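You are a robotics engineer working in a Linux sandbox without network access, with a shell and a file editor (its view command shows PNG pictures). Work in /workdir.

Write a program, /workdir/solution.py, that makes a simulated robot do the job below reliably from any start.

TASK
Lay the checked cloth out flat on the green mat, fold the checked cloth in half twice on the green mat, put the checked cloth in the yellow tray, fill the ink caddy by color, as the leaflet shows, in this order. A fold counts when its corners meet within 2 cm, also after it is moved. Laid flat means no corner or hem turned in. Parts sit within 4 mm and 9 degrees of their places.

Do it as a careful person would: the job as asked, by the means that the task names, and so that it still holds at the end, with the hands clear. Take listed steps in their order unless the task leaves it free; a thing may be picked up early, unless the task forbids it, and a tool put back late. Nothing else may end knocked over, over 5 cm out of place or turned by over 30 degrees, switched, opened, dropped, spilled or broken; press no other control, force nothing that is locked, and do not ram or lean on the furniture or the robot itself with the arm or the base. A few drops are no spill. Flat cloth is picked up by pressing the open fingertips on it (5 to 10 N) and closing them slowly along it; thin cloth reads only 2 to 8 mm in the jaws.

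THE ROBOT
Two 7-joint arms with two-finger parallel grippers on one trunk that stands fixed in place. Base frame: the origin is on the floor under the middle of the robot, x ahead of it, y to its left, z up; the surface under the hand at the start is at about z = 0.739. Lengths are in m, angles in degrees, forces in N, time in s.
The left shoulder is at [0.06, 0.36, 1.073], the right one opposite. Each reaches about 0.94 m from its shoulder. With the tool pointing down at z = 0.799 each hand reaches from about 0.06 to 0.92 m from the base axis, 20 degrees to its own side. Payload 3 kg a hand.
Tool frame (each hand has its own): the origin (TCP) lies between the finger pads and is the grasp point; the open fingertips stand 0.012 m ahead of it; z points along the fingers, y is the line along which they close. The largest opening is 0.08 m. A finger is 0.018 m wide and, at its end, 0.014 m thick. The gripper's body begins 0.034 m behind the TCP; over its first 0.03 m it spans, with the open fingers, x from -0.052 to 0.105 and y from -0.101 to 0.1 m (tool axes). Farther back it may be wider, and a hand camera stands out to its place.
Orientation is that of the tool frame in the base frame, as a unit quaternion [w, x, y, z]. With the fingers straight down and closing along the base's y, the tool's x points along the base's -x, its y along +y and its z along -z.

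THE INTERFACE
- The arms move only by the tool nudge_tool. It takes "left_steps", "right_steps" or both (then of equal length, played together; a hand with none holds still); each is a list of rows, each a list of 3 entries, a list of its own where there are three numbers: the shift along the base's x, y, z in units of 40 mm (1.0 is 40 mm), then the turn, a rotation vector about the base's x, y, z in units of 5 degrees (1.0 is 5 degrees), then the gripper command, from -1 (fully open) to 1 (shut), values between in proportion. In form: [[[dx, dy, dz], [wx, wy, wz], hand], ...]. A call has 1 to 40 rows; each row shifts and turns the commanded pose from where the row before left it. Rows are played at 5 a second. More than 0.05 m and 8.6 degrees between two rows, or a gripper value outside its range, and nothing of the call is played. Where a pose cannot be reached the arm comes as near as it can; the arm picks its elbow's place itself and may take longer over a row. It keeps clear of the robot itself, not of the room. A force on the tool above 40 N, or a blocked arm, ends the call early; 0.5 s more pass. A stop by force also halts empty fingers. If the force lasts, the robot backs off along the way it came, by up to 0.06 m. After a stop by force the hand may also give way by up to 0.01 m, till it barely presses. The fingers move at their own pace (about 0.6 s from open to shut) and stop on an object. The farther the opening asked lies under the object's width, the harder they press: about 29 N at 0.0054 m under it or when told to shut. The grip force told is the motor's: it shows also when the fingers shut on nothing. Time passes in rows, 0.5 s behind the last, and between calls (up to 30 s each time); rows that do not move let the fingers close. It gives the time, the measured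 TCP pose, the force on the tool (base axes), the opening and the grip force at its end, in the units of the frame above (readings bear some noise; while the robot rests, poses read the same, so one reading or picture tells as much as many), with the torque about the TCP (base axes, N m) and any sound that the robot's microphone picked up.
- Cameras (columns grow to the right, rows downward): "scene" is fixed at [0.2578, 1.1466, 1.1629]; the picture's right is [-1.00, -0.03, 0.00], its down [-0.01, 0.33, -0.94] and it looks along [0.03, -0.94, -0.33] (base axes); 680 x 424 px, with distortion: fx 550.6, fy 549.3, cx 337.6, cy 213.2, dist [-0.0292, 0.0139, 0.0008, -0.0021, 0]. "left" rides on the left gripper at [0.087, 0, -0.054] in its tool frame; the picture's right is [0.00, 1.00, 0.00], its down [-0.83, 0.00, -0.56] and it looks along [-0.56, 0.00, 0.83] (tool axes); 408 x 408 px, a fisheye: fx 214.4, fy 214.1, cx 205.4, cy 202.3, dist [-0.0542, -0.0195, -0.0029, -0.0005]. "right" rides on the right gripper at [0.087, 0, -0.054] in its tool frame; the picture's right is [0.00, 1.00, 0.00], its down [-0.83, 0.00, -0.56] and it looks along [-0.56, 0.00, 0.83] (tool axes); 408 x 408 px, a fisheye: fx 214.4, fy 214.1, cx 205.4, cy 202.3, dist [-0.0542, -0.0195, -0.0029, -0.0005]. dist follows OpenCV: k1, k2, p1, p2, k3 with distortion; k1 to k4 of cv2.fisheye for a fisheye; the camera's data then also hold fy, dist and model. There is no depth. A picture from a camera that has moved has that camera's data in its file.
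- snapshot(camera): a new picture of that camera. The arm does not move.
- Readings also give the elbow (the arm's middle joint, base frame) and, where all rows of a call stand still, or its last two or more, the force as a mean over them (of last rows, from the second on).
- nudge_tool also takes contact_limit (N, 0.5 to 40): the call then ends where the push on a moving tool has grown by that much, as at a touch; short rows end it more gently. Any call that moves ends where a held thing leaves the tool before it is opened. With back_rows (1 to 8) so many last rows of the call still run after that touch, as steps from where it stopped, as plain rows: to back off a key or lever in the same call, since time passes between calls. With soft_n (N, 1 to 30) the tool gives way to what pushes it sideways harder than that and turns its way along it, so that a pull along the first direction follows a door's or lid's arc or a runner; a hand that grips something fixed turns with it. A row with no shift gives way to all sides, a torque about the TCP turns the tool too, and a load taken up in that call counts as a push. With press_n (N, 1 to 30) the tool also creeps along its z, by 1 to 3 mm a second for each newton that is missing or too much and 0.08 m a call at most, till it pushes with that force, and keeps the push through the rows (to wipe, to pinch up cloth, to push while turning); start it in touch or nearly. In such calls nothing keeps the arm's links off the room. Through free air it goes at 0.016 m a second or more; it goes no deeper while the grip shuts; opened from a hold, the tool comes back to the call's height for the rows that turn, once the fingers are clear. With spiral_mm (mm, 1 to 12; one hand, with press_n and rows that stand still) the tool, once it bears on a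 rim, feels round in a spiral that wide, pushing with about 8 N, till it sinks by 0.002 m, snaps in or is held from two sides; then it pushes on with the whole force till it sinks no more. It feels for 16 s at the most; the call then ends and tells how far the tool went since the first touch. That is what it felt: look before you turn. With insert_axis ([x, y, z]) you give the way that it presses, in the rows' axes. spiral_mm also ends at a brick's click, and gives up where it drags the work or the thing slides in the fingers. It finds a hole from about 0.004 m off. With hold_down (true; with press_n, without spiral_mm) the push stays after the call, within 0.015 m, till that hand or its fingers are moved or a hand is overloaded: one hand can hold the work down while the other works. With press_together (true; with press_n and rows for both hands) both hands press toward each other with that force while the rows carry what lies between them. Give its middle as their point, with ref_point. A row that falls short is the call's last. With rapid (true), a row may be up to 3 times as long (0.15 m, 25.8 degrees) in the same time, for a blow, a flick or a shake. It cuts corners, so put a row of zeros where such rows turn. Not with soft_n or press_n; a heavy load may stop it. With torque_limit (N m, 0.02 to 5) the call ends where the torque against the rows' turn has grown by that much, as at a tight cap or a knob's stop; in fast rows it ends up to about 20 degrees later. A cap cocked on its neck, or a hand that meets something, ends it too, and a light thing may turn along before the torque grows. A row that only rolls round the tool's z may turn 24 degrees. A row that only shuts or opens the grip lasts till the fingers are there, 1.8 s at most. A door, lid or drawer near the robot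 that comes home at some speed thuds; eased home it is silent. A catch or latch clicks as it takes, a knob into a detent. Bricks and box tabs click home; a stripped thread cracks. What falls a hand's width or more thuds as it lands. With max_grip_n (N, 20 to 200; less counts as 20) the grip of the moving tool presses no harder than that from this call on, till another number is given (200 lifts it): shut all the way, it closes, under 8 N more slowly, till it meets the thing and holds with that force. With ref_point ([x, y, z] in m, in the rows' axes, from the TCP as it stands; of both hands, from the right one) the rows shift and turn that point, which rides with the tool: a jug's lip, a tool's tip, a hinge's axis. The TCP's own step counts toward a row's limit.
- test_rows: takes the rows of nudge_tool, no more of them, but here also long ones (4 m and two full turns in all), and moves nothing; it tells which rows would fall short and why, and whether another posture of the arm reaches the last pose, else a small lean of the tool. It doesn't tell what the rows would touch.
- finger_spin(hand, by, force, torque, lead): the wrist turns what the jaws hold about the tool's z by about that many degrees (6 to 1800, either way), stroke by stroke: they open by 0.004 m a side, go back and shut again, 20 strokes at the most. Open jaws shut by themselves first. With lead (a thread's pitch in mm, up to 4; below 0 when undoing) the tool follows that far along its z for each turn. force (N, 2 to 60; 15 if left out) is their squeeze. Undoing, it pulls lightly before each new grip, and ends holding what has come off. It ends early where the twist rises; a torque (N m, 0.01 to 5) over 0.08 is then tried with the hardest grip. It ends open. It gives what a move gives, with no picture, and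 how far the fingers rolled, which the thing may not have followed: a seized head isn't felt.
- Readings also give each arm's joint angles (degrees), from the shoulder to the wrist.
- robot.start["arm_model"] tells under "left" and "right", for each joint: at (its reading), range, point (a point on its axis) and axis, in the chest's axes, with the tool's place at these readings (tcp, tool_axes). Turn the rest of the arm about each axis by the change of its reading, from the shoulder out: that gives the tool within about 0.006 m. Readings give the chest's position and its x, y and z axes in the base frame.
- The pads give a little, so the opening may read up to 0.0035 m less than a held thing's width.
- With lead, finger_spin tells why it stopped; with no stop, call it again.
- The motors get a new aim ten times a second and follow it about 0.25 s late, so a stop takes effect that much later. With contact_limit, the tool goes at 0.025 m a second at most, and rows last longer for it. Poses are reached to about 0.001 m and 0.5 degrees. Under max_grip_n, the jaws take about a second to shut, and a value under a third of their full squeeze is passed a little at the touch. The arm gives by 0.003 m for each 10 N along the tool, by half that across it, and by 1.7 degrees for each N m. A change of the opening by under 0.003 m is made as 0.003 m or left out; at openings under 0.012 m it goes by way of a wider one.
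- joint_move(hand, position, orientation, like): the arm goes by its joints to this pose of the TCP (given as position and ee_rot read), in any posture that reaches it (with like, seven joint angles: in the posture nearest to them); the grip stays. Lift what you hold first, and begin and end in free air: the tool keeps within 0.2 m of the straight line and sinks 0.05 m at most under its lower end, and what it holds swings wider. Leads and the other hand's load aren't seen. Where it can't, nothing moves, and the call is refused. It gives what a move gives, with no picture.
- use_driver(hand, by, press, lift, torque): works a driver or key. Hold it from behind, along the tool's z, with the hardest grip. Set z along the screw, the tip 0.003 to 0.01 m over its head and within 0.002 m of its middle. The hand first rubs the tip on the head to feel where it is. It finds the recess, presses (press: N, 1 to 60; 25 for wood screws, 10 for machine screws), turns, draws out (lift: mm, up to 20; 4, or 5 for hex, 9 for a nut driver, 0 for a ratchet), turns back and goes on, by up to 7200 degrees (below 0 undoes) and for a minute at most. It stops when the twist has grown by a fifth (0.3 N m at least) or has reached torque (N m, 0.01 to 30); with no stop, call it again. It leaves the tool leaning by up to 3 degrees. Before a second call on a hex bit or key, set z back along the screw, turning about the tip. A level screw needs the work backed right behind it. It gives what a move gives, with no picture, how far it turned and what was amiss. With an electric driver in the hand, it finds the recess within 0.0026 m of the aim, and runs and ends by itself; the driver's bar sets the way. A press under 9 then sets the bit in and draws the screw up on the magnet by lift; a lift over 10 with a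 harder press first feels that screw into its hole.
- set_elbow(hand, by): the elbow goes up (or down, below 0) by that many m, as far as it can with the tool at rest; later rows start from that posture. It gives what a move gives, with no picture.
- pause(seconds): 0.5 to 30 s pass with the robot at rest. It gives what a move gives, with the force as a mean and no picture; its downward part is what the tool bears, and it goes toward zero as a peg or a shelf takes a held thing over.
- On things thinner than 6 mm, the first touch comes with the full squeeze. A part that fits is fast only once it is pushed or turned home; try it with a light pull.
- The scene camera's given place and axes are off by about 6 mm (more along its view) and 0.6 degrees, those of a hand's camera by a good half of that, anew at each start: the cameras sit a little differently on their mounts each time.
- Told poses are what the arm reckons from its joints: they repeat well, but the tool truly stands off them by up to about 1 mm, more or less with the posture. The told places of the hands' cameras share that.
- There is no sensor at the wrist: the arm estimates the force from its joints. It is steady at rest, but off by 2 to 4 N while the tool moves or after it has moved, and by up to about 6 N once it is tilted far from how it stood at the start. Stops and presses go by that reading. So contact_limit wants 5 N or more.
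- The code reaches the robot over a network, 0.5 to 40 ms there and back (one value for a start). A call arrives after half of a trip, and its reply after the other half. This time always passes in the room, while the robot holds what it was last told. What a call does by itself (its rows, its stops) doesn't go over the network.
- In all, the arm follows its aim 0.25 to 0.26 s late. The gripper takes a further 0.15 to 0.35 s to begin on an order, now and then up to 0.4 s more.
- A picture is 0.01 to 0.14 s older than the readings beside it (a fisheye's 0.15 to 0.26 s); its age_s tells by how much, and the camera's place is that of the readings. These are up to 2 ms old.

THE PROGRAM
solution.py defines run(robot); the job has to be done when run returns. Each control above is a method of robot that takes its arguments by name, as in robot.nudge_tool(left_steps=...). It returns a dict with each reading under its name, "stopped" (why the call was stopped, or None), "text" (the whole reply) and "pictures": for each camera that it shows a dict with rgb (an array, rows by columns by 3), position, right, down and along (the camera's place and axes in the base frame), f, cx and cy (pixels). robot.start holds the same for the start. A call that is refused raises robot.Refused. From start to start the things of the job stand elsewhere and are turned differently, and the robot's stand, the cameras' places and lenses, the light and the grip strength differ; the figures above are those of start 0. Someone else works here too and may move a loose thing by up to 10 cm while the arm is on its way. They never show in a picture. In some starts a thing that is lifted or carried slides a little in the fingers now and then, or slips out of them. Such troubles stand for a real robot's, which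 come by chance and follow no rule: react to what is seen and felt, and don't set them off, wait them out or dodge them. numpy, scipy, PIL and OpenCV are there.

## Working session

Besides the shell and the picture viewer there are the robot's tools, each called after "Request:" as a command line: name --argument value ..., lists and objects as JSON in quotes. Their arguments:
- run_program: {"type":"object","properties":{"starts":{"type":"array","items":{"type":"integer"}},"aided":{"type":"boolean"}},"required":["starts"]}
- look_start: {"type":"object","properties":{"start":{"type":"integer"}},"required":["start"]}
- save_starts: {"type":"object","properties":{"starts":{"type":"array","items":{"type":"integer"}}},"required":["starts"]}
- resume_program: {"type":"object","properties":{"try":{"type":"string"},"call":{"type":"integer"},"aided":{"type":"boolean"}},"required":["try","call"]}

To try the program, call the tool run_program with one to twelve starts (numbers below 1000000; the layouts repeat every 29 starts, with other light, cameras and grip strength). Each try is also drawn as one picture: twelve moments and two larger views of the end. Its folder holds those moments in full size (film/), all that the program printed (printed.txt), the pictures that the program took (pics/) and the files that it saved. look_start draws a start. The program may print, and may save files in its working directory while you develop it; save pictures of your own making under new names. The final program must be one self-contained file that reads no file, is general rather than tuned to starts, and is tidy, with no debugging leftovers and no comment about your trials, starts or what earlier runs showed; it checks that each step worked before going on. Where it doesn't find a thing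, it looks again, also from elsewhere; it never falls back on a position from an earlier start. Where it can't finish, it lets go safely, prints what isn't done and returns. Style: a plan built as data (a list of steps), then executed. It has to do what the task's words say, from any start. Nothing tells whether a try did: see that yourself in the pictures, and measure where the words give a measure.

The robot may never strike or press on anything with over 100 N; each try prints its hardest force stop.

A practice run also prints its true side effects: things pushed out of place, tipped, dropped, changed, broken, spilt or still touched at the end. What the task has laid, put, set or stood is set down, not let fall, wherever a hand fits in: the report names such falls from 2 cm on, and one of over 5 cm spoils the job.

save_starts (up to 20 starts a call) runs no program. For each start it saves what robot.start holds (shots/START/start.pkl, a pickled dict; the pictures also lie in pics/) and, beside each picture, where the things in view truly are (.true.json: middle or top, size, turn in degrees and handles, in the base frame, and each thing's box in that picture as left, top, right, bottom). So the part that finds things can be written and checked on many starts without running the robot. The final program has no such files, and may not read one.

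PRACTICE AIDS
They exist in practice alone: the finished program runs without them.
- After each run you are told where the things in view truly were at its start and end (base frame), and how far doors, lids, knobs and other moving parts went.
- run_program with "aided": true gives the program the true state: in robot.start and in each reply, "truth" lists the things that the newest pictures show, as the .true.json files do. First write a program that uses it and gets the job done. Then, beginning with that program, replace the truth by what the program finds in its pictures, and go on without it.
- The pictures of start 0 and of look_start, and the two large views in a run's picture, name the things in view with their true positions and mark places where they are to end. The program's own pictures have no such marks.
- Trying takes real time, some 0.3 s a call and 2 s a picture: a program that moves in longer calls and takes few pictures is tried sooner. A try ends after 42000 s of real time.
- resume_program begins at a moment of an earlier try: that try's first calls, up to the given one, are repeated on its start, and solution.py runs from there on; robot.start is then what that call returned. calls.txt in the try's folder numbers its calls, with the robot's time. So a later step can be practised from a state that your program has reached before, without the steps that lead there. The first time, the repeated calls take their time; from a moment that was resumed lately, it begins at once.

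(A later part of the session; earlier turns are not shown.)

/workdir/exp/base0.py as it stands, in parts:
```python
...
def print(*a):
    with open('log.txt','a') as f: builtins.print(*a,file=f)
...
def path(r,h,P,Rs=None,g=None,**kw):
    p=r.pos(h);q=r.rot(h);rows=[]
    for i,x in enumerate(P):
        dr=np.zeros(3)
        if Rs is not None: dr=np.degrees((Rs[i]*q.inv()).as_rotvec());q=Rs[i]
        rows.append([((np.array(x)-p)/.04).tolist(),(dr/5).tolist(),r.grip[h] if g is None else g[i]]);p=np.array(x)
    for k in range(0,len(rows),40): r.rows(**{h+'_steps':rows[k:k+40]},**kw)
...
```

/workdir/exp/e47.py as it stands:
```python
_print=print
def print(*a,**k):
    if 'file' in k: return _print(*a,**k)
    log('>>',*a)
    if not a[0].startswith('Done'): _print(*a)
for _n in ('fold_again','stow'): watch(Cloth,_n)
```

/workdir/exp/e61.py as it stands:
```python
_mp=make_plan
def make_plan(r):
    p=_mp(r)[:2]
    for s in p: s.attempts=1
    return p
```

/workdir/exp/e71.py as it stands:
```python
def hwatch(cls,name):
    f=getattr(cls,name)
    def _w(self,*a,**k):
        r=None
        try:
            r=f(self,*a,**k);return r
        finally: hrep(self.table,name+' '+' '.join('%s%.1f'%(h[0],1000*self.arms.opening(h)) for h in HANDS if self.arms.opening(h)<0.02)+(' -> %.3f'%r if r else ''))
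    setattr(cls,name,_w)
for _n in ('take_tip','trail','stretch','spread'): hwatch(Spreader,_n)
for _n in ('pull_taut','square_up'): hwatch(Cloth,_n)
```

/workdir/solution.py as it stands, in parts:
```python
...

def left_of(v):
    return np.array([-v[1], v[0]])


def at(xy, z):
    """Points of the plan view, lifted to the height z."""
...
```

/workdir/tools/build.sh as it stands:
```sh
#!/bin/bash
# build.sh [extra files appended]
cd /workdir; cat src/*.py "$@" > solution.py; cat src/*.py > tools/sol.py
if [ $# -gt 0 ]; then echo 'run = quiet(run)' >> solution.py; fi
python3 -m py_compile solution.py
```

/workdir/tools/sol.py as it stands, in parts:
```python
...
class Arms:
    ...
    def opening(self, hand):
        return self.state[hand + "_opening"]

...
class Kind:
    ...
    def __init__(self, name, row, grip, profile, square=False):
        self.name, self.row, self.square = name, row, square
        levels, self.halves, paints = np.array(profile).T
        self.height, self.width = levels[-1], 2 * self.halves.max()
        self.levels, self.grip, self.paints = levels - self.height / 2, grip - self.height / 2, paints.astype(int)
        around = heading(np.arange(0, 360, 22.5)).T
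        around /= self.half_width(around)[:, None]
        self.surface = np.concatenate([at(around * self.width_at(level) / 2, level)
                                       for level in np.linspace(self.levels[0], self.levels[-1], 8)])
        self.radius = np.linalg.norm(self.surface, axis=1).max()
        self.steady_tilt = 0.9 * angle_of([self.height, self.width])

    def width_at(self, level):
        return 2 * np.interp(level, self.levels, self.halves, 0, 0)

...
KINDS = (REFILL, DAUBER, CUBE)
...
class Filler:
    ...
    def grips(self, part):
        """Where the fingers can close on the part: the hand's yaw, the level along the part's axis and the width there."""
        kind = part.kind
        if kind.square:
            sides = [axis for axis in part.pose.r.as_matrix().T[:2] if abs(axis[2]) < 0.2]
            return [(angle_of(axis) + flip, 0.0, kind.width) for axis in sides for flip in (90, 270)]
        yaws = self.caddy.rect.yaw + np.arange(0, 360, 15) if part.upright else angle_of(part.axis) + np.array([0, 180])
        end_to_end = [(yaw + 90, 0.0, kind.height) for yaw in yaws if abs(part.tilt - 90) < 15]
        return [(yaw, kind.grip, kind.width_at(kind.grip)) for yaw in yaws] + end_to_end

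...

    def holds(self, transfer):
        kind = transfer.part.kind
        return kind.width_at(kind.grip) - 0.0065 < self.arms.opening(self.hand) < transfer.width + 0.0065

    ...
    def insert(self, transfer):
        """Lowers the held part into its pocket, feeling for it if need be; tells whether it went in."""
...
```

```bash
cd /workdir && python3 - <<'E'
import sys
sys.path.insert(0,'tools'); from ed import *
sub('70','''        self.steady_tilt = 0.9''','''        self.waist = self.width if square else self.width_at(self.grip)
        self.steady_tilt = 0.9''')
fn('80','holds','''    def holds(self, transfer):
        return transfer.part.kind.waist - 0.0065 < self.arms.opening(self.hand) < transfer.width + 0.0065
''')
sub('80','kind.grip, kind.width_at(kind.grip)) for yaw','kind.grip, kind.waist) for yaw')
E
tools/build.sh; cd tools; python3 -c "
from sol import *
print([(k.name,round(k.waist,4)) for k in KINDS])"; cd ..; cat src/50_sight.py src/60_cloth.py src/63_heap.py
```

```text
[('refill', np.float64(0.022)), ('dauber', np.float64(0.022)), ('cube', np.float64(0.033))]
# ---------------------------------------------------------------- seeing the cloth and the tray

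CLOTH_SIDE = 0.302
CLOTH_THICKNESS = 0.0011
CHECK_PERIOD = CLOTH_SIDE / 12
TRAY_SIDE = 0.195
TRAY_RIM = 0.028
TRAY_FLOOR = 0.004


def table_view(table, pictures, z, cell):
    """The mat and the table to its left in the plan view, in true colours: grid, colours and what is in view."""
    mat = table.mat
    grid = Grid(Rect(mat.world([0.125, 0.22]), np.array([0.65, 0.96]), mat.yaw), cell)
    rgb, seen = plan_view(pictures, grid, z)
    return grid, without_cast(rgb, seen & (mat.inset(grid.xy) < -0.01)), seen


def tray_in(table, picture):
    """The tray's rim, fitted to those of its edges that nothing covers; None where too little of it shows."""
    grid, rgb, seen = table_view(table, [picture], table.z + TRAY_RIM, 0.002)
    patches = grid.patches(grid.opened(grid.closed(seen & (yellowness(rgb) > 0.1), 0.004), 0.004), 0.3 * TRAY_SIDE ** 2)
    if not patches:
        return None
    outline = grid.outline(patches[0])
    covered = grid.grown(~seen, 0.006) | grid.grown(grid.opened(redness(rgb) > 0.2, 0.002), 0.022)
    edges = outline[grid.read(covered, outline) < 0.5]
    box = Rect.around(outline)

    def placed(v):
        return Rect(box.centre + v[:2] / 1000, np.full(2, TRAY_SIDE), box.yaw + v[2])

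    def misses(v):
        return 1000 * np.r_[placed(v).inset(edges), np.minimum(placed(v).inset(outline), 0)]

    tray = placed(least_squares(misses, np.zeros(3), loss="soft_l1").x)
    return tray if np.sum(np.abs(tray.inset(edges)) < 0.005) * grid.cell > 1.5 * TRAY_SIDE else None


class Sight:
    """The cloth as the pictures show it in the plan view."""

    def __init__(self, table, pictures, height=0.002):
        grid, rgb, seen = table_view(table, pictures, table.mat_z + height, 0.0015)
        self.grid = grid
        yellow = grid.opened(seen & (yellowness(rgb) > 0.1), 0.006)
        laundry = grid.opened(seen & (blueness(rgb) > 0.1) & (table.mat.inset(grid.xy) < -0.005), 0.004)
        self.red = red = np.where(seen, redness(rgb), 0.0)
        checks = grid.opened(red > 0.2, 0.002)
        checked = grid.closed((red > 0.07) & grid.grown(checks, 0.012), 0.014)
        inset = table.mat.inset(grid.xy)
        mask = seen & (greenness(rgb) < 0.1) & (checked | (inset > 0.005)) & ~yellow & ~laundry
        patches = grid.patches(grid.opened(mask, 0.003) & grid.grown(checks, 0.03), 0.003)
        if not patches:
            raise Trouble("the cloth is not to be seen")
        self.mask = ndimage.binary_fill_holes(patches[0])
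        self.area = grid.area(self.mask)
        self.middle = grid.xy[self.mask].mean(0)
        self.outline = grid.outline(self.mask)
        self.edges = self.outline[grid.read(grid.grown(seen, -0.005), self.outline) > 0.5]
        self.at_laundry = self.outline[grid.read(grid.grown(laundry, 0.01), self.outline) > 0.5]
        self.rect = Rect.along(self.outline).seen_along(table.mat.yaw)

    def extent(self, frame, aside):
        """Where the cloth begins and ends along the frame's first axis, that far aside of it."""
        local = frame.local(self.outline)
        band = local[np.abs(local[:, 1] - aside) < 0.012, 0]
        if not (np.any(band < 0) and np.any(band > 0)):
            raise Trouble("the cloth does not lie as it should")
        return np.median(band[band < 0]), np.median(band[band > 0])

    def halfway(self, frame, aside):
        """The place along the frame's first axis that has as many checks before it as behind it."""
        begin, end = self.extent(frame, aside)
        band = Grid(Rect(frame.world([(begin + end) / 2, aside]), np.array([end - begin - 0.004, CHECK_PERIOD]),
                         frame.yaw), 0.001)
        stripes = self.grid.read(self.red, band.xy).mean(1)
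        along = frame.local(band.xy[:, 0])[:, 0]
        wave = (stripes - ndimage.gaussian_filter1d(stripes, 20)) * np.exp(-2j * np.pi * along / CHECK_PERIOD)
        phase = np.unwrap(np.angle(ndimage.gaussian_filter1d(wave, 14, mode="constant")))
        count = along / CHECK_PERIOD + phase / (2 * np.pi)
        stripe_edge = np.round(count[0] + count[-1] - 0.5) / 2 + 0.25
        return np.interp(stripe_edge, count, along)

    def corners(self):
        """The outline's outermost points towards the corners of its rectangle."""
        outward = np.sign(self.rect.local(self.rect.corners()))
        return self.outline[(self.rect.local(self.outline) @ outward.T).argmax(0)]

    def inward(self, tip):
        """The direction that leads into the cloth from a point of its outline."""
        xy = self.grid.xy[self.mask]
        return unit(xy[np.linalg.norm(xy - tip, axis=1) < 0.045].mean(0) - tip)

    def far_hem(self):
        """A frame between the two far corners, its first axis pointing away from the cloth."""
        left, right = self.corners()[[0, 3]]
        return Rect((left + right) / 2, self.rect.size, angle_of(left - right) - 90)

    def corner_gaps(self):
        """How far the cloth stays from each corner of its rectangle."""
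        return cKDTree(self.outline).query(self.rect.corners())[0]

    def follow(self, frame, outline):
        """Where a frame has gone, judged by a part of the outline that was seen with it before."""
        local, edges = frame.local(outline), cKDTree(self.edges)

        def moved(v):
            return Rect(frame.centre + v[:2] / 1000, frame.size, frame.yaw + v[2] / 2)

        def misses(v):
            return np.r_[edges.query(moved(v).world(local))[0] * 1000, 0.1 * v]

        v = np.zeros(3)
        for scale in (6.0, 1.5):
            v = least_squares(misses, v, loss="cauchy", f_scale=scale).x
        return moved(v)


# ---------------------------------------------------------------- handling the cloth

HOME = np.array([0.0, 0.03])
PLEAT_WIDTH = 0.044
PLEAT_LEAD = {"left": -0.001, "right": 0.002}
OVERHANG = 0.02
CORNER_OVERHANG = 0.027
RELEASE_HEIGHT = 0.027
TRAY_WAY = np.array([(-0.056, 0.012), (-0.04, 0.055), (0.005, 0.12), (0.085, 0.165)])
DIPS = ((30, 0.028), (25, 0.026), (22, 0.023), (19, 0.02), (17, 0.017), (14, 0.013))


@dataclass
class Hold:
    """How a hand takes an end of the folded cloth: turned by yaw and leant against that end's frame."""
    hand: str
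    yaw: float
    lean: float

    def pose(self, frame, along, z, tilt, opening=0.0):
        """The fingers swung ahead by tilt, with the lower one's tip at a point of the frame's first axis."""
        ahead, r = at(frame.axes[0], 0), facing(frame.yaw + self.yaw, self.lean)
        swing = turn(np.cross(ahead, UP), tilt)
        offset = ahead * np.sign(tilt) * opening / 2 - r.apply(UP) * FINGERTIP
        return Pose(at(frame.world([along, 0.0]), z) + swing.apply(offset), swing * r)


class Fingers:
    """What the fingers do to cloth: pinch, pat, slide and let go."""
    HOVER = 0.028

    def __init__(self, table):
        self.table, self.arms = table, table.arms

    def hover(self, poses, opening, clearance=0.09):
        self.table.travel({hand: pose.raised(self.HOVER) for hand, pose in poses.items()}, opening, clearance)

    def land(self, poses):
        for hand in poses:
            self.arms.swing_elbow_out(hand)
        self.arms.move({hand: pose.raised(0.009) for hand, pose in poses.items()}, 0.05)
        for hand, pose in poses.items():
            if not self.arms.touch_down(hand, pose.raised(-0.012)):
                raise Trouble("the fingers met no surface")

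    def pinch(self, poses, width):
        """Presses the open fingers on the cloth and closes them along it."""
        self.land(poses)
        for _ in range(4):
            openings = np.linspace(width, 0.0, int(width / 0.0039) + 2).repeat(2)
            if not self.arms.play({hand: [(Pose(self.arms.pose(hand).p, pose.r), opening) for opening in openings]
                                   for hand, pose in poses.items()}, press_n=8):
                break
            width = max(self.arms.opening(hand) for hand in poses)
        self.arms.move({hand: self.arms.pose(hand).raised(0.01) for hand in poses}, 0.05, opening=0.0)

    def holding(self, hands, layers=1):
        return all(self.arms.opening(hand) >= 0.8 * layers * CLOTH_THICKNESS for hand in hands)

    def carry(self, paths):
        """Takes the held cloth along a list of poses for each hand."""
        while self.arms.play({hand: [(pose, 0.0) for pose in path] for hand, path in paths.items()}):
            hand, path = next(iter(paths.items()))
            reached = int(np.argmin([self.arms.pose(hand).gap(pose)[0] for pose in path]))
            if not self.holding(paths) or reached == len(path) - 1:
                break
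            paths = {hand: path[reached + 1:] for hand, path in paths.items()}
        if not self.holding(paths):
            raise Trouble("the cloth slipped from the fingers")

    def draw(self, goals, speed=0.1):
        self.arms.move(goals, speed, within=0.008)
        if not self.holding(goals):
            raise Trouble("the cloth slipped from the fingers")

    def unpleat(self, hands, ahead):
        """Lets go with the fingers pressed down, so that the front one draws the pleat out ahead."""
        poses = {hand: self.arms.pose(hand) for hand in hands}
        self.land({hand: on_tips(pose.tip, self.table.mat_z, pose.r) for hand, pose in poses.items()})
        self.arms.play({hand: [(self.arms.pose(hand).shifted(at(ahead, 0) * 0.55 * opening), opening)
                               for opening in np.arange(0.012, 0.06, 0.005)] for hand in hands}, press_n=3)
        self.arms.lift(hands, self.HOVER)

    def let_go(self, hands, ahead):
        """Opens the fingers a little, towards the side that the held fold is to fall on."""
        self.arms.play({hand: [(self.arms.pose(hand).shifted(at(ahead, 0) * (opening / 2 - 0.004)), opening)
                               for opening in (0.012, 0.018, 0.024, 0.03)] for hand in hands})
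        self.arms.lift(hands, 0.05)

    def pat(self, spots, yaw, layers):
        """Presses the cloth flat at each of the spots."""
        floor, opening = self.table.mat_z, 0.02
        hand, rs = self.table.stance(spots, [yaw])
        self.table.make_room(hand, min(spots, key=lambda xy: SIDE[hand] * xy[1]))
        poses = [on_tips(xy, floor + layers * CLOTH_THICKNESS - 0.001, r) for xy, r in zip(spots, rs)]
        self.hover({hand: poses[0]}, opening)
        track = []
        for last, pose in zip(poses[:1] + poses, poses):
            shares = np.linspace(0, 1, int(np.ceil(np.max(np.divide(last.gap(pose), [0.04, 7])))) + 1)[1:]
            track += [last.towards(pose, share).raised(self.HOVER) for share in shares]
            track += [pose.raised(height) for height in (0.024, 0.014, 0.005, 0.0, 0.0, 0.0, 0.016, self.HOVER)]
        self.arms.play({hand: [(pose, opening) for pose in track]})

    def slide(self, ways, opening=0.012, force=8, squeeze=0.0):
        """Presses the fingertips on the cloth at the first of their poses, and slides it along through the others.

        A squeeze raises a low wave between the fingers.
        """
        starts = {hand: way[0] for hand, way in ways.items()}
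        self.hover(starts, opening)
        self.land(starts)
        for leg in range(1, max(map(len, ways.values()))):
            distance, angle = np.max([way[leg - 1].gap(way[leg]) for way in ways.values()], 0)
            shares = np.r_[0, np.linspace(0, 1, int(max(distance / 0.012, angle / 3, 3)) + 1)]
            sunk = {hand: self.arms.pose(hand).p[2] - way[leg - 1].p[2] for hand, way in ways.items()}
            if self.arms.play({hand: [(way[leg - 1].towards(way[leg], share).raised(sunk[hand]), opening - squeeze)
                                      for share in shares] for hand, way in ways.items()}, press_n=force):
                break
        self.arms.lift(ways, self.HOVER)

    def turn_about(self, start, goal, yaws, force):
        """Slides folded cloth from one frame to another, with the open fingers pressed on its middle."""
        table, swing = self.table, wrap(goal.yaw - start.yaw)

        def way(hand, yaw):
            r = table.leaning(hand, [start.centre], yaw - swing)
            return [on_tips(start.centre, table.mat_z, r), on_tips(goal.centre, table.mat_z, turn(UP, swing) * r)]

        def ease(option):
            hand, poses = option
            roll = self.arms.twist(hand, poses[1]) - self.arms.twist(hand, poses[0])
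            return min(self.arms.reserve(hand, *poses), 0.1) - poses[0].r.apply(UP)[2] - (abs(roll - swing) > 180)

        hand, poses = max(((hand, way(hand, goal.yaw + yaw)) for yaw, hand in product(yaws, HANDS)), key=ease)
        table.make_room(hand, min(start.centre, goal.centre, key=lambda xy: SIDE[hand] * xy[1]))
        self.slide({hand: poses}, 0.07, force)

    def take_overhang(self, hold, end, depth, layers):
        """Reaches under the end that stands out over the table's edge, turns it up and takes it that deep by its faces.

        Gives how much of the cloth stands in the jaws: the more, the lower they dipped and the thicker it reads.
        """
        table, arms, hand = self.table, self.arms, hold.hand
        edge = table.edge - table.mat.local(end.centre)[0]
        table.make_room(hand, end.centre)
        table.travel({hand: hold.pose(end, -0.006, table.z + 0.05, 20, FULL_OPENING)}, FULL_OPENING)
        for tilt, dip in DIPS:
            way = [hold.pose(end, along, table.z + height, tilt, FULL_OPENING) for along, height in (
                (-0.006, 0.02), (-0.006, -dip), (min(dip * np.tan(np.radians(tilt)) - 0.002, edge - 0.004), -dip),
                (edge - 0.004, 0.002), (depth, 0.012))]
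            if arms.can_reach(hand, [pose.raised(-0.005) for pose in way]):
                break
        for pose in way:
            arms.move({hand: pose}, 0.05)
        arms.play({hand: [(hold.pose(end, depth, table.z + 0.012, tilt, opening), opening)
                          for opening in np.r_[np.linspace(0.07, 0, 8), 0, 0, 0]]})
        if not self.holding([hand], layers):
            raise Trouble("the fingers did not catch all layers of the cloth")
        return dip + np.interp(arms.opening(hand) / (layers * CLOTH_THICKNESS), (1.1, 1.35), (0.006, 0.0135))

    def release(self):
        """Lays down on the mat whatever cloth the fingers hold, and lifts them clear."""
        table, arms, mat = self.table, self.arms, self.table.mat
        shut = [hand for hand in HANDS if not arms.asked_opening[hand]]
        held = {hand: arms.pose(hand) for hand in shut if self.holding([hand])}
        if held:
            middle = np.mean([pose.p[:2] for pose in held.values()], 0)
            shift = at(mat.world(np.clip(mat.local(middle), [-0.2, -0.1], [0.1, 0.1])) - middle, 0)
            arms.glide({hand: pose.shifted(shift) for hand, pose in held.items()}, 0.1)
            arms.glide({hand: pose.shifted(shift).raised(min(table.mat_z + 0.03 - pose.p[2], 0)) for hand, pose in held.items()}, 0.06)
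        if shut:
            arms.set_opening(shut, FULL_OPENING)
        for hand in HANDS:
            if arms.pose(hand).p[2] < table.z + 0.1:
                arms.lift([hand], 0.1)


class Spreader:
    """Passes a crumpled cloth from hand to hand until it hangs by two neighbouring corners, and lays it on the mat."""

    def __init__(self, fingers):
        self.fingers, self.table, self.arms = fingers, fingers.table, fingers.arms

    def is_clear(self, hand, pose):
        """Whether the gripper keeps off the leaflet, the things to the right of the mat and the other hand."""
        table, other = self.table, self.arms.pose(OTHER[hand])
        corners = pose.p + pose.r.apply(BODY_CORNERS)
        (x, y), z = table.mat.local(corners).T, corners[:, 2] - table.z
        return ((x - z / LEAFLET_SLOPE).max() < MAT_SIZE[0] / 2 and not np.any((y < -0.21) & (z < 0.07))
                and (self.arms.asked_opening[OTHER[hand]] or pose.gap(other)[0] > 0.17))

    def grips(self, hand, sight, tips, width):
        """The poses in which the hand can pinch the cloth just inside of one of the tips, in their order."""
        table = self.table
        for tip in tips:
            inward = sight.inward(tip)
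            spot = tip + (width / 2 + 0.016) * inward
            for swing in (0, 20, -20, 40, -40, 60, -60, 180):
                r = table.leaning(hand, [spot], angle_of(inward) + 90 * SIDE[hand] + swing)
                pose = on_tips(spot, table.mat_z, r)
                if table.mat.local(tip)[0] > table.edge and not table.shortfall(hand, [spot], r) and self.is_clear(hand, pose):
                    yield pose

    def take_tip(self, hand, spot, yaw, away_from=None):
        """Looks at the spot and pinches the cloth as far as it can from a point, or else from the cloth's middle."""
        table, fingers = self.table, self.fingers
        for width in (0.056, 0.074):
            sight = Sight(table, [table.look_at(hand, spot, 0.25, table.mat.yaw + yaw)], 0.008)
            distances = np.linalg.norm(sight.outline - (sight.middle if away_from is None else away_from), axis=1)
            pose = next(self.grips(hand, sight, sight.outline[np.argsort(-distances)[::5]], width), None)
            if pose:
                fingers.hover({hand: pose}, width, 0.13)
                fingers.pinch({hand: pose}, width)
                if fingers.holding([hand]):
                    return
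        raise Trouble("the fingers get no hold of the cloth")

    def lay(self, spots, heights, yaws):
        """Lays the hanging cloth down trailing, each hand going through its spots at those heights."""
        table, paths = self.table, {}
        for hand, local in spots.items():
            way = at(table.mat.world(local), 0) + np.outer(table.mat_z + np.array(heights), UP)
            r = table.leaning(hand, way[:, :2], table.mat.yaw + yaws[hand])
            paths[hand] = [self.arms.within_reach(hand, on_tips(point, point[2], r), 0.005)
                           for point in (*np.linspace(way[0], way[1], 18, endpoint=False), *np.linspace(way[1], way[2], 6))]
        self.fingers.draw({hand: path[0] for hand, path in paths.items()}, 0.15)
        self.fingers.carry(paths)

    def trail(self, hand):
        """Lets the cloth hang from one hand and lays it across the mat, so that its lowest tip points to the other hand."""
        self.arms.lift([hand], 0.2)
        self.table.make_room(hand, self.table.mat.world([0.0, 0.09 - 0.24 * SIDE[hand]]))
        self.lay({hand: [[-0.05, 0.09 + y * SIDE[hand]] for y in (-0.24, 0.14, 0.2)]}, (0.42, 0.05, 0.02), {hand: 0})

    def stretch(self):
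        """Lifts the cloth with both hands, draws it taut and lays it down; gives the distance between the hands."""
        table, arms, mat = self.table, self.arms, self.table.mat
        yaws = {hand: -20 * SIDE[hand] for hand in HANDS}

        def span():
            return np.linalg.norm(arms.pose("left").tip - arms.pose("right").tip)

        def apart(distance):
            return {hand: on_tips(mat.world([0.0, 0.06 + SIDE[hand] * distance / 2]), table.mat_z + 0.3, facing(mat.yaw + yaws[hand]))
                    for hand in HANDS}

        arms.lift(HANDS, 0.1)
        self.fingers.draw(apart(max(span() - 0.03, 0.17)), 0.15)
        arms.glide(apart(1.4 * CLOTH_SIDE), 0.025, contact_limit=6)
        taut = span()
        self.lay({hand: [[x, 0.05 + SIDE[hand] * (taut - 0.012) / 2] for x in (0.12, -0.09, -0.14)] for hand in HANDS},
                 (0.27, 0.05, 0.015), yaws)
        return taut

    def spread(self, sight):
        table, fingers, arms, mat = self.table, self.fingers, self.arms, self.table.mat
        hand = table.nearer_hand(sight.middle)
        self.take_tip(hand, sight.middle, 0)
        for _ in range(5):
            self.trail(hand)
            held = arms.pose(hand)
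            self.take_tip(OTHER[hand], mat.world([-0.05, 0.09 - 0.17 * SIDE[hand]]), 0, held.p[:2])
            if held.gap(arms.pose(OTHER[hand]))[0] > 0.23 and not any(fingers.holding([h], 3.6) for h in HANDS):
                break
            fingers.let_go([hand], mat.axes[1] * SIDE[hand])
            hand = OTHER[hand]
        else:
            raise Trouble("the cloth does not open out")
        for _ in range(3):
            if self.stretch() < 0.27:
                break
            fingers.let_go([hand], -mat.axes[0])
            self.take_tip(hand, mat.world([0.03, 0.05 + 0.08 * SIDE[hand]]), -45 * SIDE[hand], mat.world([-1.0, 0.05]))
        for hand in HANDS:
            fingers.unpleat([hand], heading(mat.yaw + 70 * SIDE[hand]))
```

```bash
cd /workdir && cat src/66_steps.py
```

```text
class Cloth:
    """The steps of the job that concern the cloth."""
    SPOTS = ((-0.07, 0.34), (-0.05, 0.0), (-0.07, 0.55), (-0.07, -0.25))
    TRAY_SPOTS = ((0.15, 0.34), (0.05, 0.42), (0.22, 0.48), (0.1, 0.2))

    def __init__(self, table):
        self.table, self.arms, self.fingers = table, table.arms, Fingers(table)
        self.middle = self.folded = self.tray = None
        self.laundry_edge = -np.inf
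        self.rumpled = False

    def look(self, spots, height=0.22, thickness=0.002, hand=None):
        hand = hand or self.table.nearer_hand(np.mean(spots, 0))
        return Sight(self.table, [self.table.look_at(hand, xy, height, self.table.mat.yaw) for xy in spots], thickness)

    def find(self):
        """Looks for the loose cloth where it should be or is likely to be, until it is seen from right above."""
        mat = self.table.mat
        for spot in ([] if self.middle is None else [self.middle]) + list(mat.world(self.SPOTS)):
            with suppress(Trouble):
                for _ in range(3):
                    sight = self.look([spot + 0.02 * mat.axes[0]], 0.3)
                    self.middle = sight.middle
                    if np.linalg.norm(sight.middle - spot) < 0.07:
                        return sight
                    spot = sight.middle
        raise Trouble("the cloth is not to be seen")

    def look_at_mat(self):
        return self.look(self.table.mat.world(HOME + [[-0.04, 0.0], [0.06, 0.0]]), 0.27)

    def lies_on_mat(self, sight, size, slack):
        """Whether the cloth lies on the mat as a full rectangle of about that size."""
        return (np.abs(np.sort(sight.rect.size) - size).max() < slack and sight.corner_gaps().max() < slack + 0.005
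                and self.table.mat.inset(sight.outline).min() > 0)

    def is_flat(self):
        return self.lies_on_mat(self.look_at_mat(), CLOTH_SIDE, 0.01)

    def is_halved(self):
        return self.lies_on_mat(self.look_at_folded(), [CLOTH_SIDE / 2, CLOTH_SIDE - 0.005], 0.01)

    def is_quartered(self):
        return self.lies_on_mat(self.look_at_folded(), CLOTH_SIDE / 2, 0.014)

    def is_stowed(self):
        self.find_tray()
        sight = self.look([self.tray.centre], 0.22, 0.008)
        return self.tray.inset(sight.outline).min() > -0.01 and sight.rect.size.max() < CLOTH_SIDE / 2 + 0.03

    def look_at_folded(self):
        """Finds the folded cloth anew. Its frame runs along the first fold and has that on its left."""
        spots = [[-0.1, 0.0], [0.1, 0.0]] if self.folded.size[0] > 0.2 else [[0.0, 0.0]]
        sight = self.look(self.folded.world(spots), 0.22, 0.005)
        self.folded = sight.rect.seen_along(self.folded.yaw)
        return sight

    def push_over_step(self, sight):
        """Pushes the spread cloth's leading hem onto the mat. The hem climbs the mat's edge only if it meets it aslant."""
        table, mat = self.table, self.table.mat
        near, far = sight.corners()[2:]
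        hem = Rect(far, sight.rect.size, angle_of(far - near))
        yaw = hem.yaw if mat.inset(far) > 0.003 else mat.yaw + 14
        frames = [hem, Rect(far, hem.size, yaw), Rect(far - mat.axes[1] * (0.028 - mat.inset(far)), hem.size, yaw)]
        short_of_mat = max(0.043 + 0.18 * np.sin(np.radians(yaw - mat.yaw)), 0.08)
        spots = [frame.world([-0.13, short_of_mat]) for frame in frames]
        hand, rs = table.stance(spots, [hem.yaw + 90])
        table.make_room(hand, spots[-1])
        self.fingers.slide({hand: [on_tips(xy, table.z, turn(UP, frame.yaw - hem.yaw) * r)
                                   for xy, frame, r in zip(spots, frames, rs)]}, 0.07, squeeze=0.005)

    def draw_onto_mat(self, sight):
        """Slides the spread cloth by its leading corner past the tray and onto the mat, as far as one hand reaches."""
        table, mat, hem = self.table, self.table.mat, sight.far_hem()
        inward = np.array([-0.016, 0.007])
        start = mat.local(sight.corners()[3] + inward @ hem.axes)
        goal = HOME + inward + np.array([0.5, -0.5]) * CLOTH_SIDE - [0.06, 0.0]
        bend = np.array([min(start[0], goal[0] - 0.05), min(start[1], goal[1] + 0.03)])
        spots = mat.world([*np.linspace(start, bend, 4), goal])
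        skews = max(wrap(hem.yaw - mat.yaw), 0) * np.array([1.0, 0.7, 0.4, 0.1, 0.1])
        for count in range(len(spots), 1, -1):
            hand, rs = table.stance(spots[:count], [mat.yaw + 90])
            if all(r.apply(UP)[2] < -0.98 for r in rs):
                break
        table.make_room(hand, min(spots[:count], key=lambda xy: SIDE[hand] * xy[1]))
        self.fingers.slide({hand: [on_tips(xy, table.mat_z, turn(UP, skew) * r) for xy, skew, r in zip(spots, skews, rs)]})
        self.middle = spots[count - 1] + np.array([-0.12, 0.15]) @ mat.axes

    def square_up(self, sight):
        """Draws the spread cloth taut and to its place on the mat by its two far corners."""
        table, mat, hem = self.table, self.table.mat, sight.far_hem()
        ways = {}
        for hand, corner in zip(HANDS, sight.corners()[[0, 3]]):
            inward = np.array([-0.025, -0.03 * SIDE[hand]])
            start = corner + inward @ hem.axes
            goal = mat.world(HOME + inward + np.array([1, SIDE[hand]]) * (CLOTH_SIDE / 2 + 0.002))
            _, (r, _) = table.stance([goal, start], [mat.yaw - SIDE[hand] * yaw for yaw in (35, 60, 90)], [hand])
            ways[hand] = [on_tips(start, table.mat_z, turn(UP, hem.yaw - mat.yaw) * r), on_tips(goal, table.mat_z, r)]
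        table.travel({hand: way[0].shifted([0, 0.05 * SIDE[hand], 0.12]) for hand, way in ways.items()})
        self.fingers.slide(ways)

    def pull_taut(self, diagonal):
        """Slides two opposite corners of the spread cloth apart."""
        table, sight, ways = self.table, self.look_at_mat(), {}
        corners = sight.corners()[diagonal]
        for hand, corner in zip(HANDS, corners):
            outward = unit(corner - corners.mean(0))
            spots = [corner + 0.018 * sight.inward(corner), corners.mean(0) + outward * (CLOTH_SIDE / np.sqrt(2) - 0.014)]
            r = table.leaning(hand, spots, angle_of(-outward))
            ways[hand] = [on_tips(xy, table.mat_z, r) for xy in spots]
        table.travel({hand: way[0].shifted([0, 0.02 * SIDE[hand], 0.12]) for hand, way in ways.items()})
        self.fingers.slide(ways, 0.004)

    def check_free(self, sight):
        """Raises Trouble where the laundry that the cloth leant on has come along with it."""
        if len(sight.at_laundry):
            edge = self.table.mat.local(sight.at_laundry)[:, 1].max()
            self.laundry_edge = max(edge, self.laundry_edge)
            if edge < self.laundry_edge - 0.05:
                raise Trouble("the cloth is caught in the laundry")

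    def lay_flat(self):
        mat = self.table.mat
        for _ in range(6):
            sight = self.find()
            self.check_free(sight)
            corner = sight.corners()[3]
            if sight.area < 0.5 * CLOTH_SIDE ** 2:
                self.middle, self.rumpled = mat.world(HOME), True
                Spreader(self.fingers).spread(sight)
            elif mat.inset(corner) < 0.012:
                self.push_over_step(sight)
            elif mat.local(corner)[1] > HOME[1] - CLOTH_SIDE / 2 + 0.02:
                self.draw_onto_mat(sight)
            else:
                if self.rumpled:
                    self.pull_taut([0, 2])
                    self.pull_taut([1, 3])
                return self.square_up(self.look_at_mat())
        raise Trouble("the cloth does not come onto the mat")

    def fold_once(self):
        """Lifts the cloth by its middle line, so that the halves hang together, and lays it down trailing."""
        table, fingers, mat = self.table, self.fingers, self.table.mat
        piece = self.look_at_mat().rect
        lane = Rect(mat.world(HOME + [np.clip(0.565 - mat.centre[0], -0.015, 0.065), 0.0]), MAT_SIZE, mat.yaw)
        self.folded = Rect(lane.world([-0.03, 0.0]), np.array([1.0, 0.5]) * CLOTH_SIDE, lane.yaw + 90)
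        aside = {hand: 0.086 * SIDE[hand] for hand in HANDS}
        upright = {hand: table.leaning(hand, lane.world([[x, aside[hand]] for x in (-0.1, 0.1)]),
                                       lane.yaw - 90 * SIDE[hand], 10.0) for hand in HANDS}

        def pose(hand, frame, along, height):
            return on_tips(frame.world([along, aside[hand]]), table.mat_z + height,
                           turn(UP, frame.yaw - lane.yaw) * upright[hand])

        table.travel({hand: pose(hand, piece, 0, 0.13).shifted([0, 0.06 * SIDE[hand], 0]) for hand in HANDS}, PLEAT_WIDTH)
        halfway = {hand: Sight(table, [self.arms.picture(hand)]).halfway(piece, aside[hand]) for hand in HANDS}
        grips = {hand: pose(hand, piece, halfway[hand] + PLEAT_LEAD[hand], 0) for hand in HANDS}
        fingers.hover(grips, PLEAT_WIDTH)
        fingers.pinch(grips, PLEAT_WIDTH)
        fingers.draw({hand: pose(hand, piece, 0.02, 0.08) for hand in HANDS})
        fingers.draw({hand: pose(hand, lane, 0.11, 0.16) for hand in HANDS})
        fingers.carry({hand: [pose(hand, lane, along, np.interp(along, [-0.08, 0.04, 0.12], [0.008, 0.115, 0.138]))
                              for along in np.linspace(0.1, -0.1, 23)] for hand in HANDS})
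        fingers.let_go(HANDS, -lane.axes[0])
        fingers.pat(lane.world([[-0.108, y] for y in np.linspace(0.12, -0.12, 4)]), lane.yaw, 2)

    def choose_hold(self, goals):
        """The easiest way to take an end at the table's edge: the hold, the lane to take it in and the tilt at its goals.

        Goals gives, for a hold and the end's frame, the poses to be reached under each tilt, the best tilt first.
        """
        table, options = self.table, []
        for hand, yaw, lean, lane in product(HANDS, (90, -90), (0, -12), np.linspace(-0.09, 0.09, 7)):
            hold, end = Hold(hand, yaw, lean), table.mat.shifted([table.edge - OVERHANG, lane])
            takes = [hold.pose(end, 0.0, table.z + height, 30, FULL_OPENING) for height in (-0.03, 0.1)]
            for rank, (tilt, poses) in enumerate(goals(hold, end).items()):
                reserve = self.arms.reserve(hand, *takes, *poses)
                strain = (200 * max(0.015 - reserve, 0) - 3 * min(reserve, 0.04) + 0.5 * rank - 0.04 * lean
                          + 2 * abs(lane) + abs(self.arms.twist(hand, takes[0])) / 2000
                          + (yaw > 0 and lane < -0.06))
                options.append((strain, hold, lane, tilt))
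        return min(options, key=lambda option: option[0])[1:]

    def over_edge(self, sight, end, overhang, lane, yaws):
        """Slides the cloth so that a frame on its end stands out over the table's edge; gives that frame as it then is."""
        table = self.table
        outline, middle, swing = end.local(sight.outline), end.local(sight.middle), self.folded.yaw - end.yaw
        goal = table.mat.shifted([table.edge - overhang, lane])
        for force in (5, 7, 9):
            self.fingers.turn_about(end.shifted(middle), goal.shifted(middle), yaws, force)
            self.folded = Rect(goal.world(middle), self.folded.size, goal.yaw + swing)
            sight = self.look([goal.world(middle + [0.02, 0.0])], 0.24, 0.004)
            end = sight.follow(goal.shifted(middle), goal.world(outline[outline[:, 0] > 0.05])).shifted(-middle)
            if abs(goal.local(end.centre)[0]) < 0.005 and abs(wrap(end.yaw - goal.yaw)) < 5:
                return end
        raise Trouble("the cloth does not slide to the table's edge")

    def fold_again(self):
        """Turns the strip's right end to the table's edge, takes it there and lays it on the other end."""
        table, fingers, aside = self.table, self.fingers, -0.005
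        z = table.mat_z + RELEASE_HEIGHT
        hold, lane, tilt = self.choose_hold(lambda hold, end: {
            tilt: [hold.pose(end, CLOTH_SIDE + 0.02, z, tilt, 0.04)] for tilt in (-34, -26, -18, -10, -2)})
        sight = self.look_at_folded()
        hind, length = sight.extent(self.folded, aside)[0], np.ptp(sight.extent(self.folded, -0.055))
        end = self.over_edge(sight, self.folded.shifted([hind, aside]), OVERHANG, lane, (90, -90))
        bite = fingers.take_overhang(hold, end, OVERHANG + 0.001, 2)
        hand, goal = hold.hand, end.shifted([length - bite, -0.002])
        start, laid = self.arms.pose(hand), hold.pose(goal, 0.0, z, tilt)
        fingers.carry({hand: [start.towards(laid, share).raised(0.09 * np.sin(np.pi * share))
                              for share in np.sin(np.linspace(0.1, np.pi / 2, 28)) ** 2]})
        self.arms.play({hand: [(hold.pose(goal, opening, z, tilt, opening), opening)
                               for opening in np.linspace(0.012, 0.06, 11).repeat(2)]})
        self.arms.lift([hand], 0.05)
        self.folded = Rect(end.world([0.75 * CLOTH_SIDE, -aside]), np.full(2, CLOTH_SIDE / 2), end.yaw)

    def find_tray(self):
        """Looks for the tray where it was last or is likely to be, and then once more from right above it."""
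        table = self.table
        for spot in ([self.tray.centre] if self.tray else []) + list(table.mat.world(self.TRAY_SPOTS)):
            hand = table.nearer_hand(spot)
            tray = tray_in(table, table.look_at(hand, spot, 0.24 if self.tray else 0.3, table.mat.yaw))
            if tray and (not self.tray or np.linalg.norm(tray.centre - spot) > 0.02):
                tray = tray_in(table, table.look_at(hand, tray.centre, 0.22, table.mat.yaw))
            if tray:
                self.tray = tray.seen_along(table.mat.yaw)
                return
        raise Trouble("the tray is not to be seen")

    def into_tray(self, hold):
        """The way along the tray's diagonal on which the hanging packet comes to lie in it."""
        diagonal = Rect(self.tray.centre, self.tray.size, self.tray.yaw + 45)
        return [hold.pose(diagonal, along, self.table.z + TRAY_FLOOR + np.interp(along, *TRAY_WAY.T),
                          np.interp(along, [-0.06, -0.02], [20, 40]))
                for along in np.linspace(TRAY_WAY[-1, 0], TRAY_WAY[0, 0], 18)]

    def stow(self):
        """Turns the packet's loose corners to the table's edge, takes them there and lays the packet trailing into the tray."""
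        table, fingers, arms = self.table, self.fingers, self.arms
        floor = table.z + TRAY_FLOOR
        self.find_tray()
        hold, lane, tilt = self.choose_hold(lambda hold, end: {20: self.into_tray(hold)[::17]})
        sight = self.look_at_folded()
        corner = Rect(self.folded.corners()[3], self.folded.size, self.folded.yaw + 135)
        end = self.over_edge(sight, corner, CORNER_OVERHANG, lane, (90, -90, 0, 180))
        fingers.take_overhang(hold, end, CORNER_OVERHANG + 0.006, 4)
        hand = hold.hand
        for along, height in ((0.03, 0.07), (0.06, 0.14), (0.13, 0.22)):
            fingers.draw({hand: hold.pose(end, along, floor + height, 40)})
        for _ in range(3):
            fingers.draw({hand: self.into_tray(hold)[0].raised(0.06)})
            tray = tray_in(table, arms.picture(hand))
            if not tray or np.linalg.norm(tray.centre - self.tray.centre) < 0.015:
                break
            self.tray = tray.seen_along(self.tray.yaw)
        fingers.draw({hand: self.into_tray(hold)[0]})
        fingers.carry({hand: self.into_tray(hold)})
        diagonal = Rect(self.tray.centre, self.tray.size, self.tray.yaw + 45)
        arms.play({hand: [(hold.pose(diagonal, TRAY_WAY[0, 0] - 0.7 * opening, floor + 0.012 + 0.3 * opening, tilt, opening), opening)
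                          for opening in np.linspace(0.012, 0.036, 6)]})
        arms.lift([hand], 0.05)
```

```bash
cd /workdir && python3 - <<'E'
import sys
sys.path.insert(0,'tools'); from ed import *
sub('10','''def left_of(v):
    return np.array([-v[1], v[0]])


''','')
E
grep -ln "left_of" exp/dev*.py exp/e47.py exp/e71.py exp/e61.py src/*.py; tools/build.sh && cp -r src src_bak_2250 && wc solution.py
```

```text
  2205  12457 111978 solution.py
```

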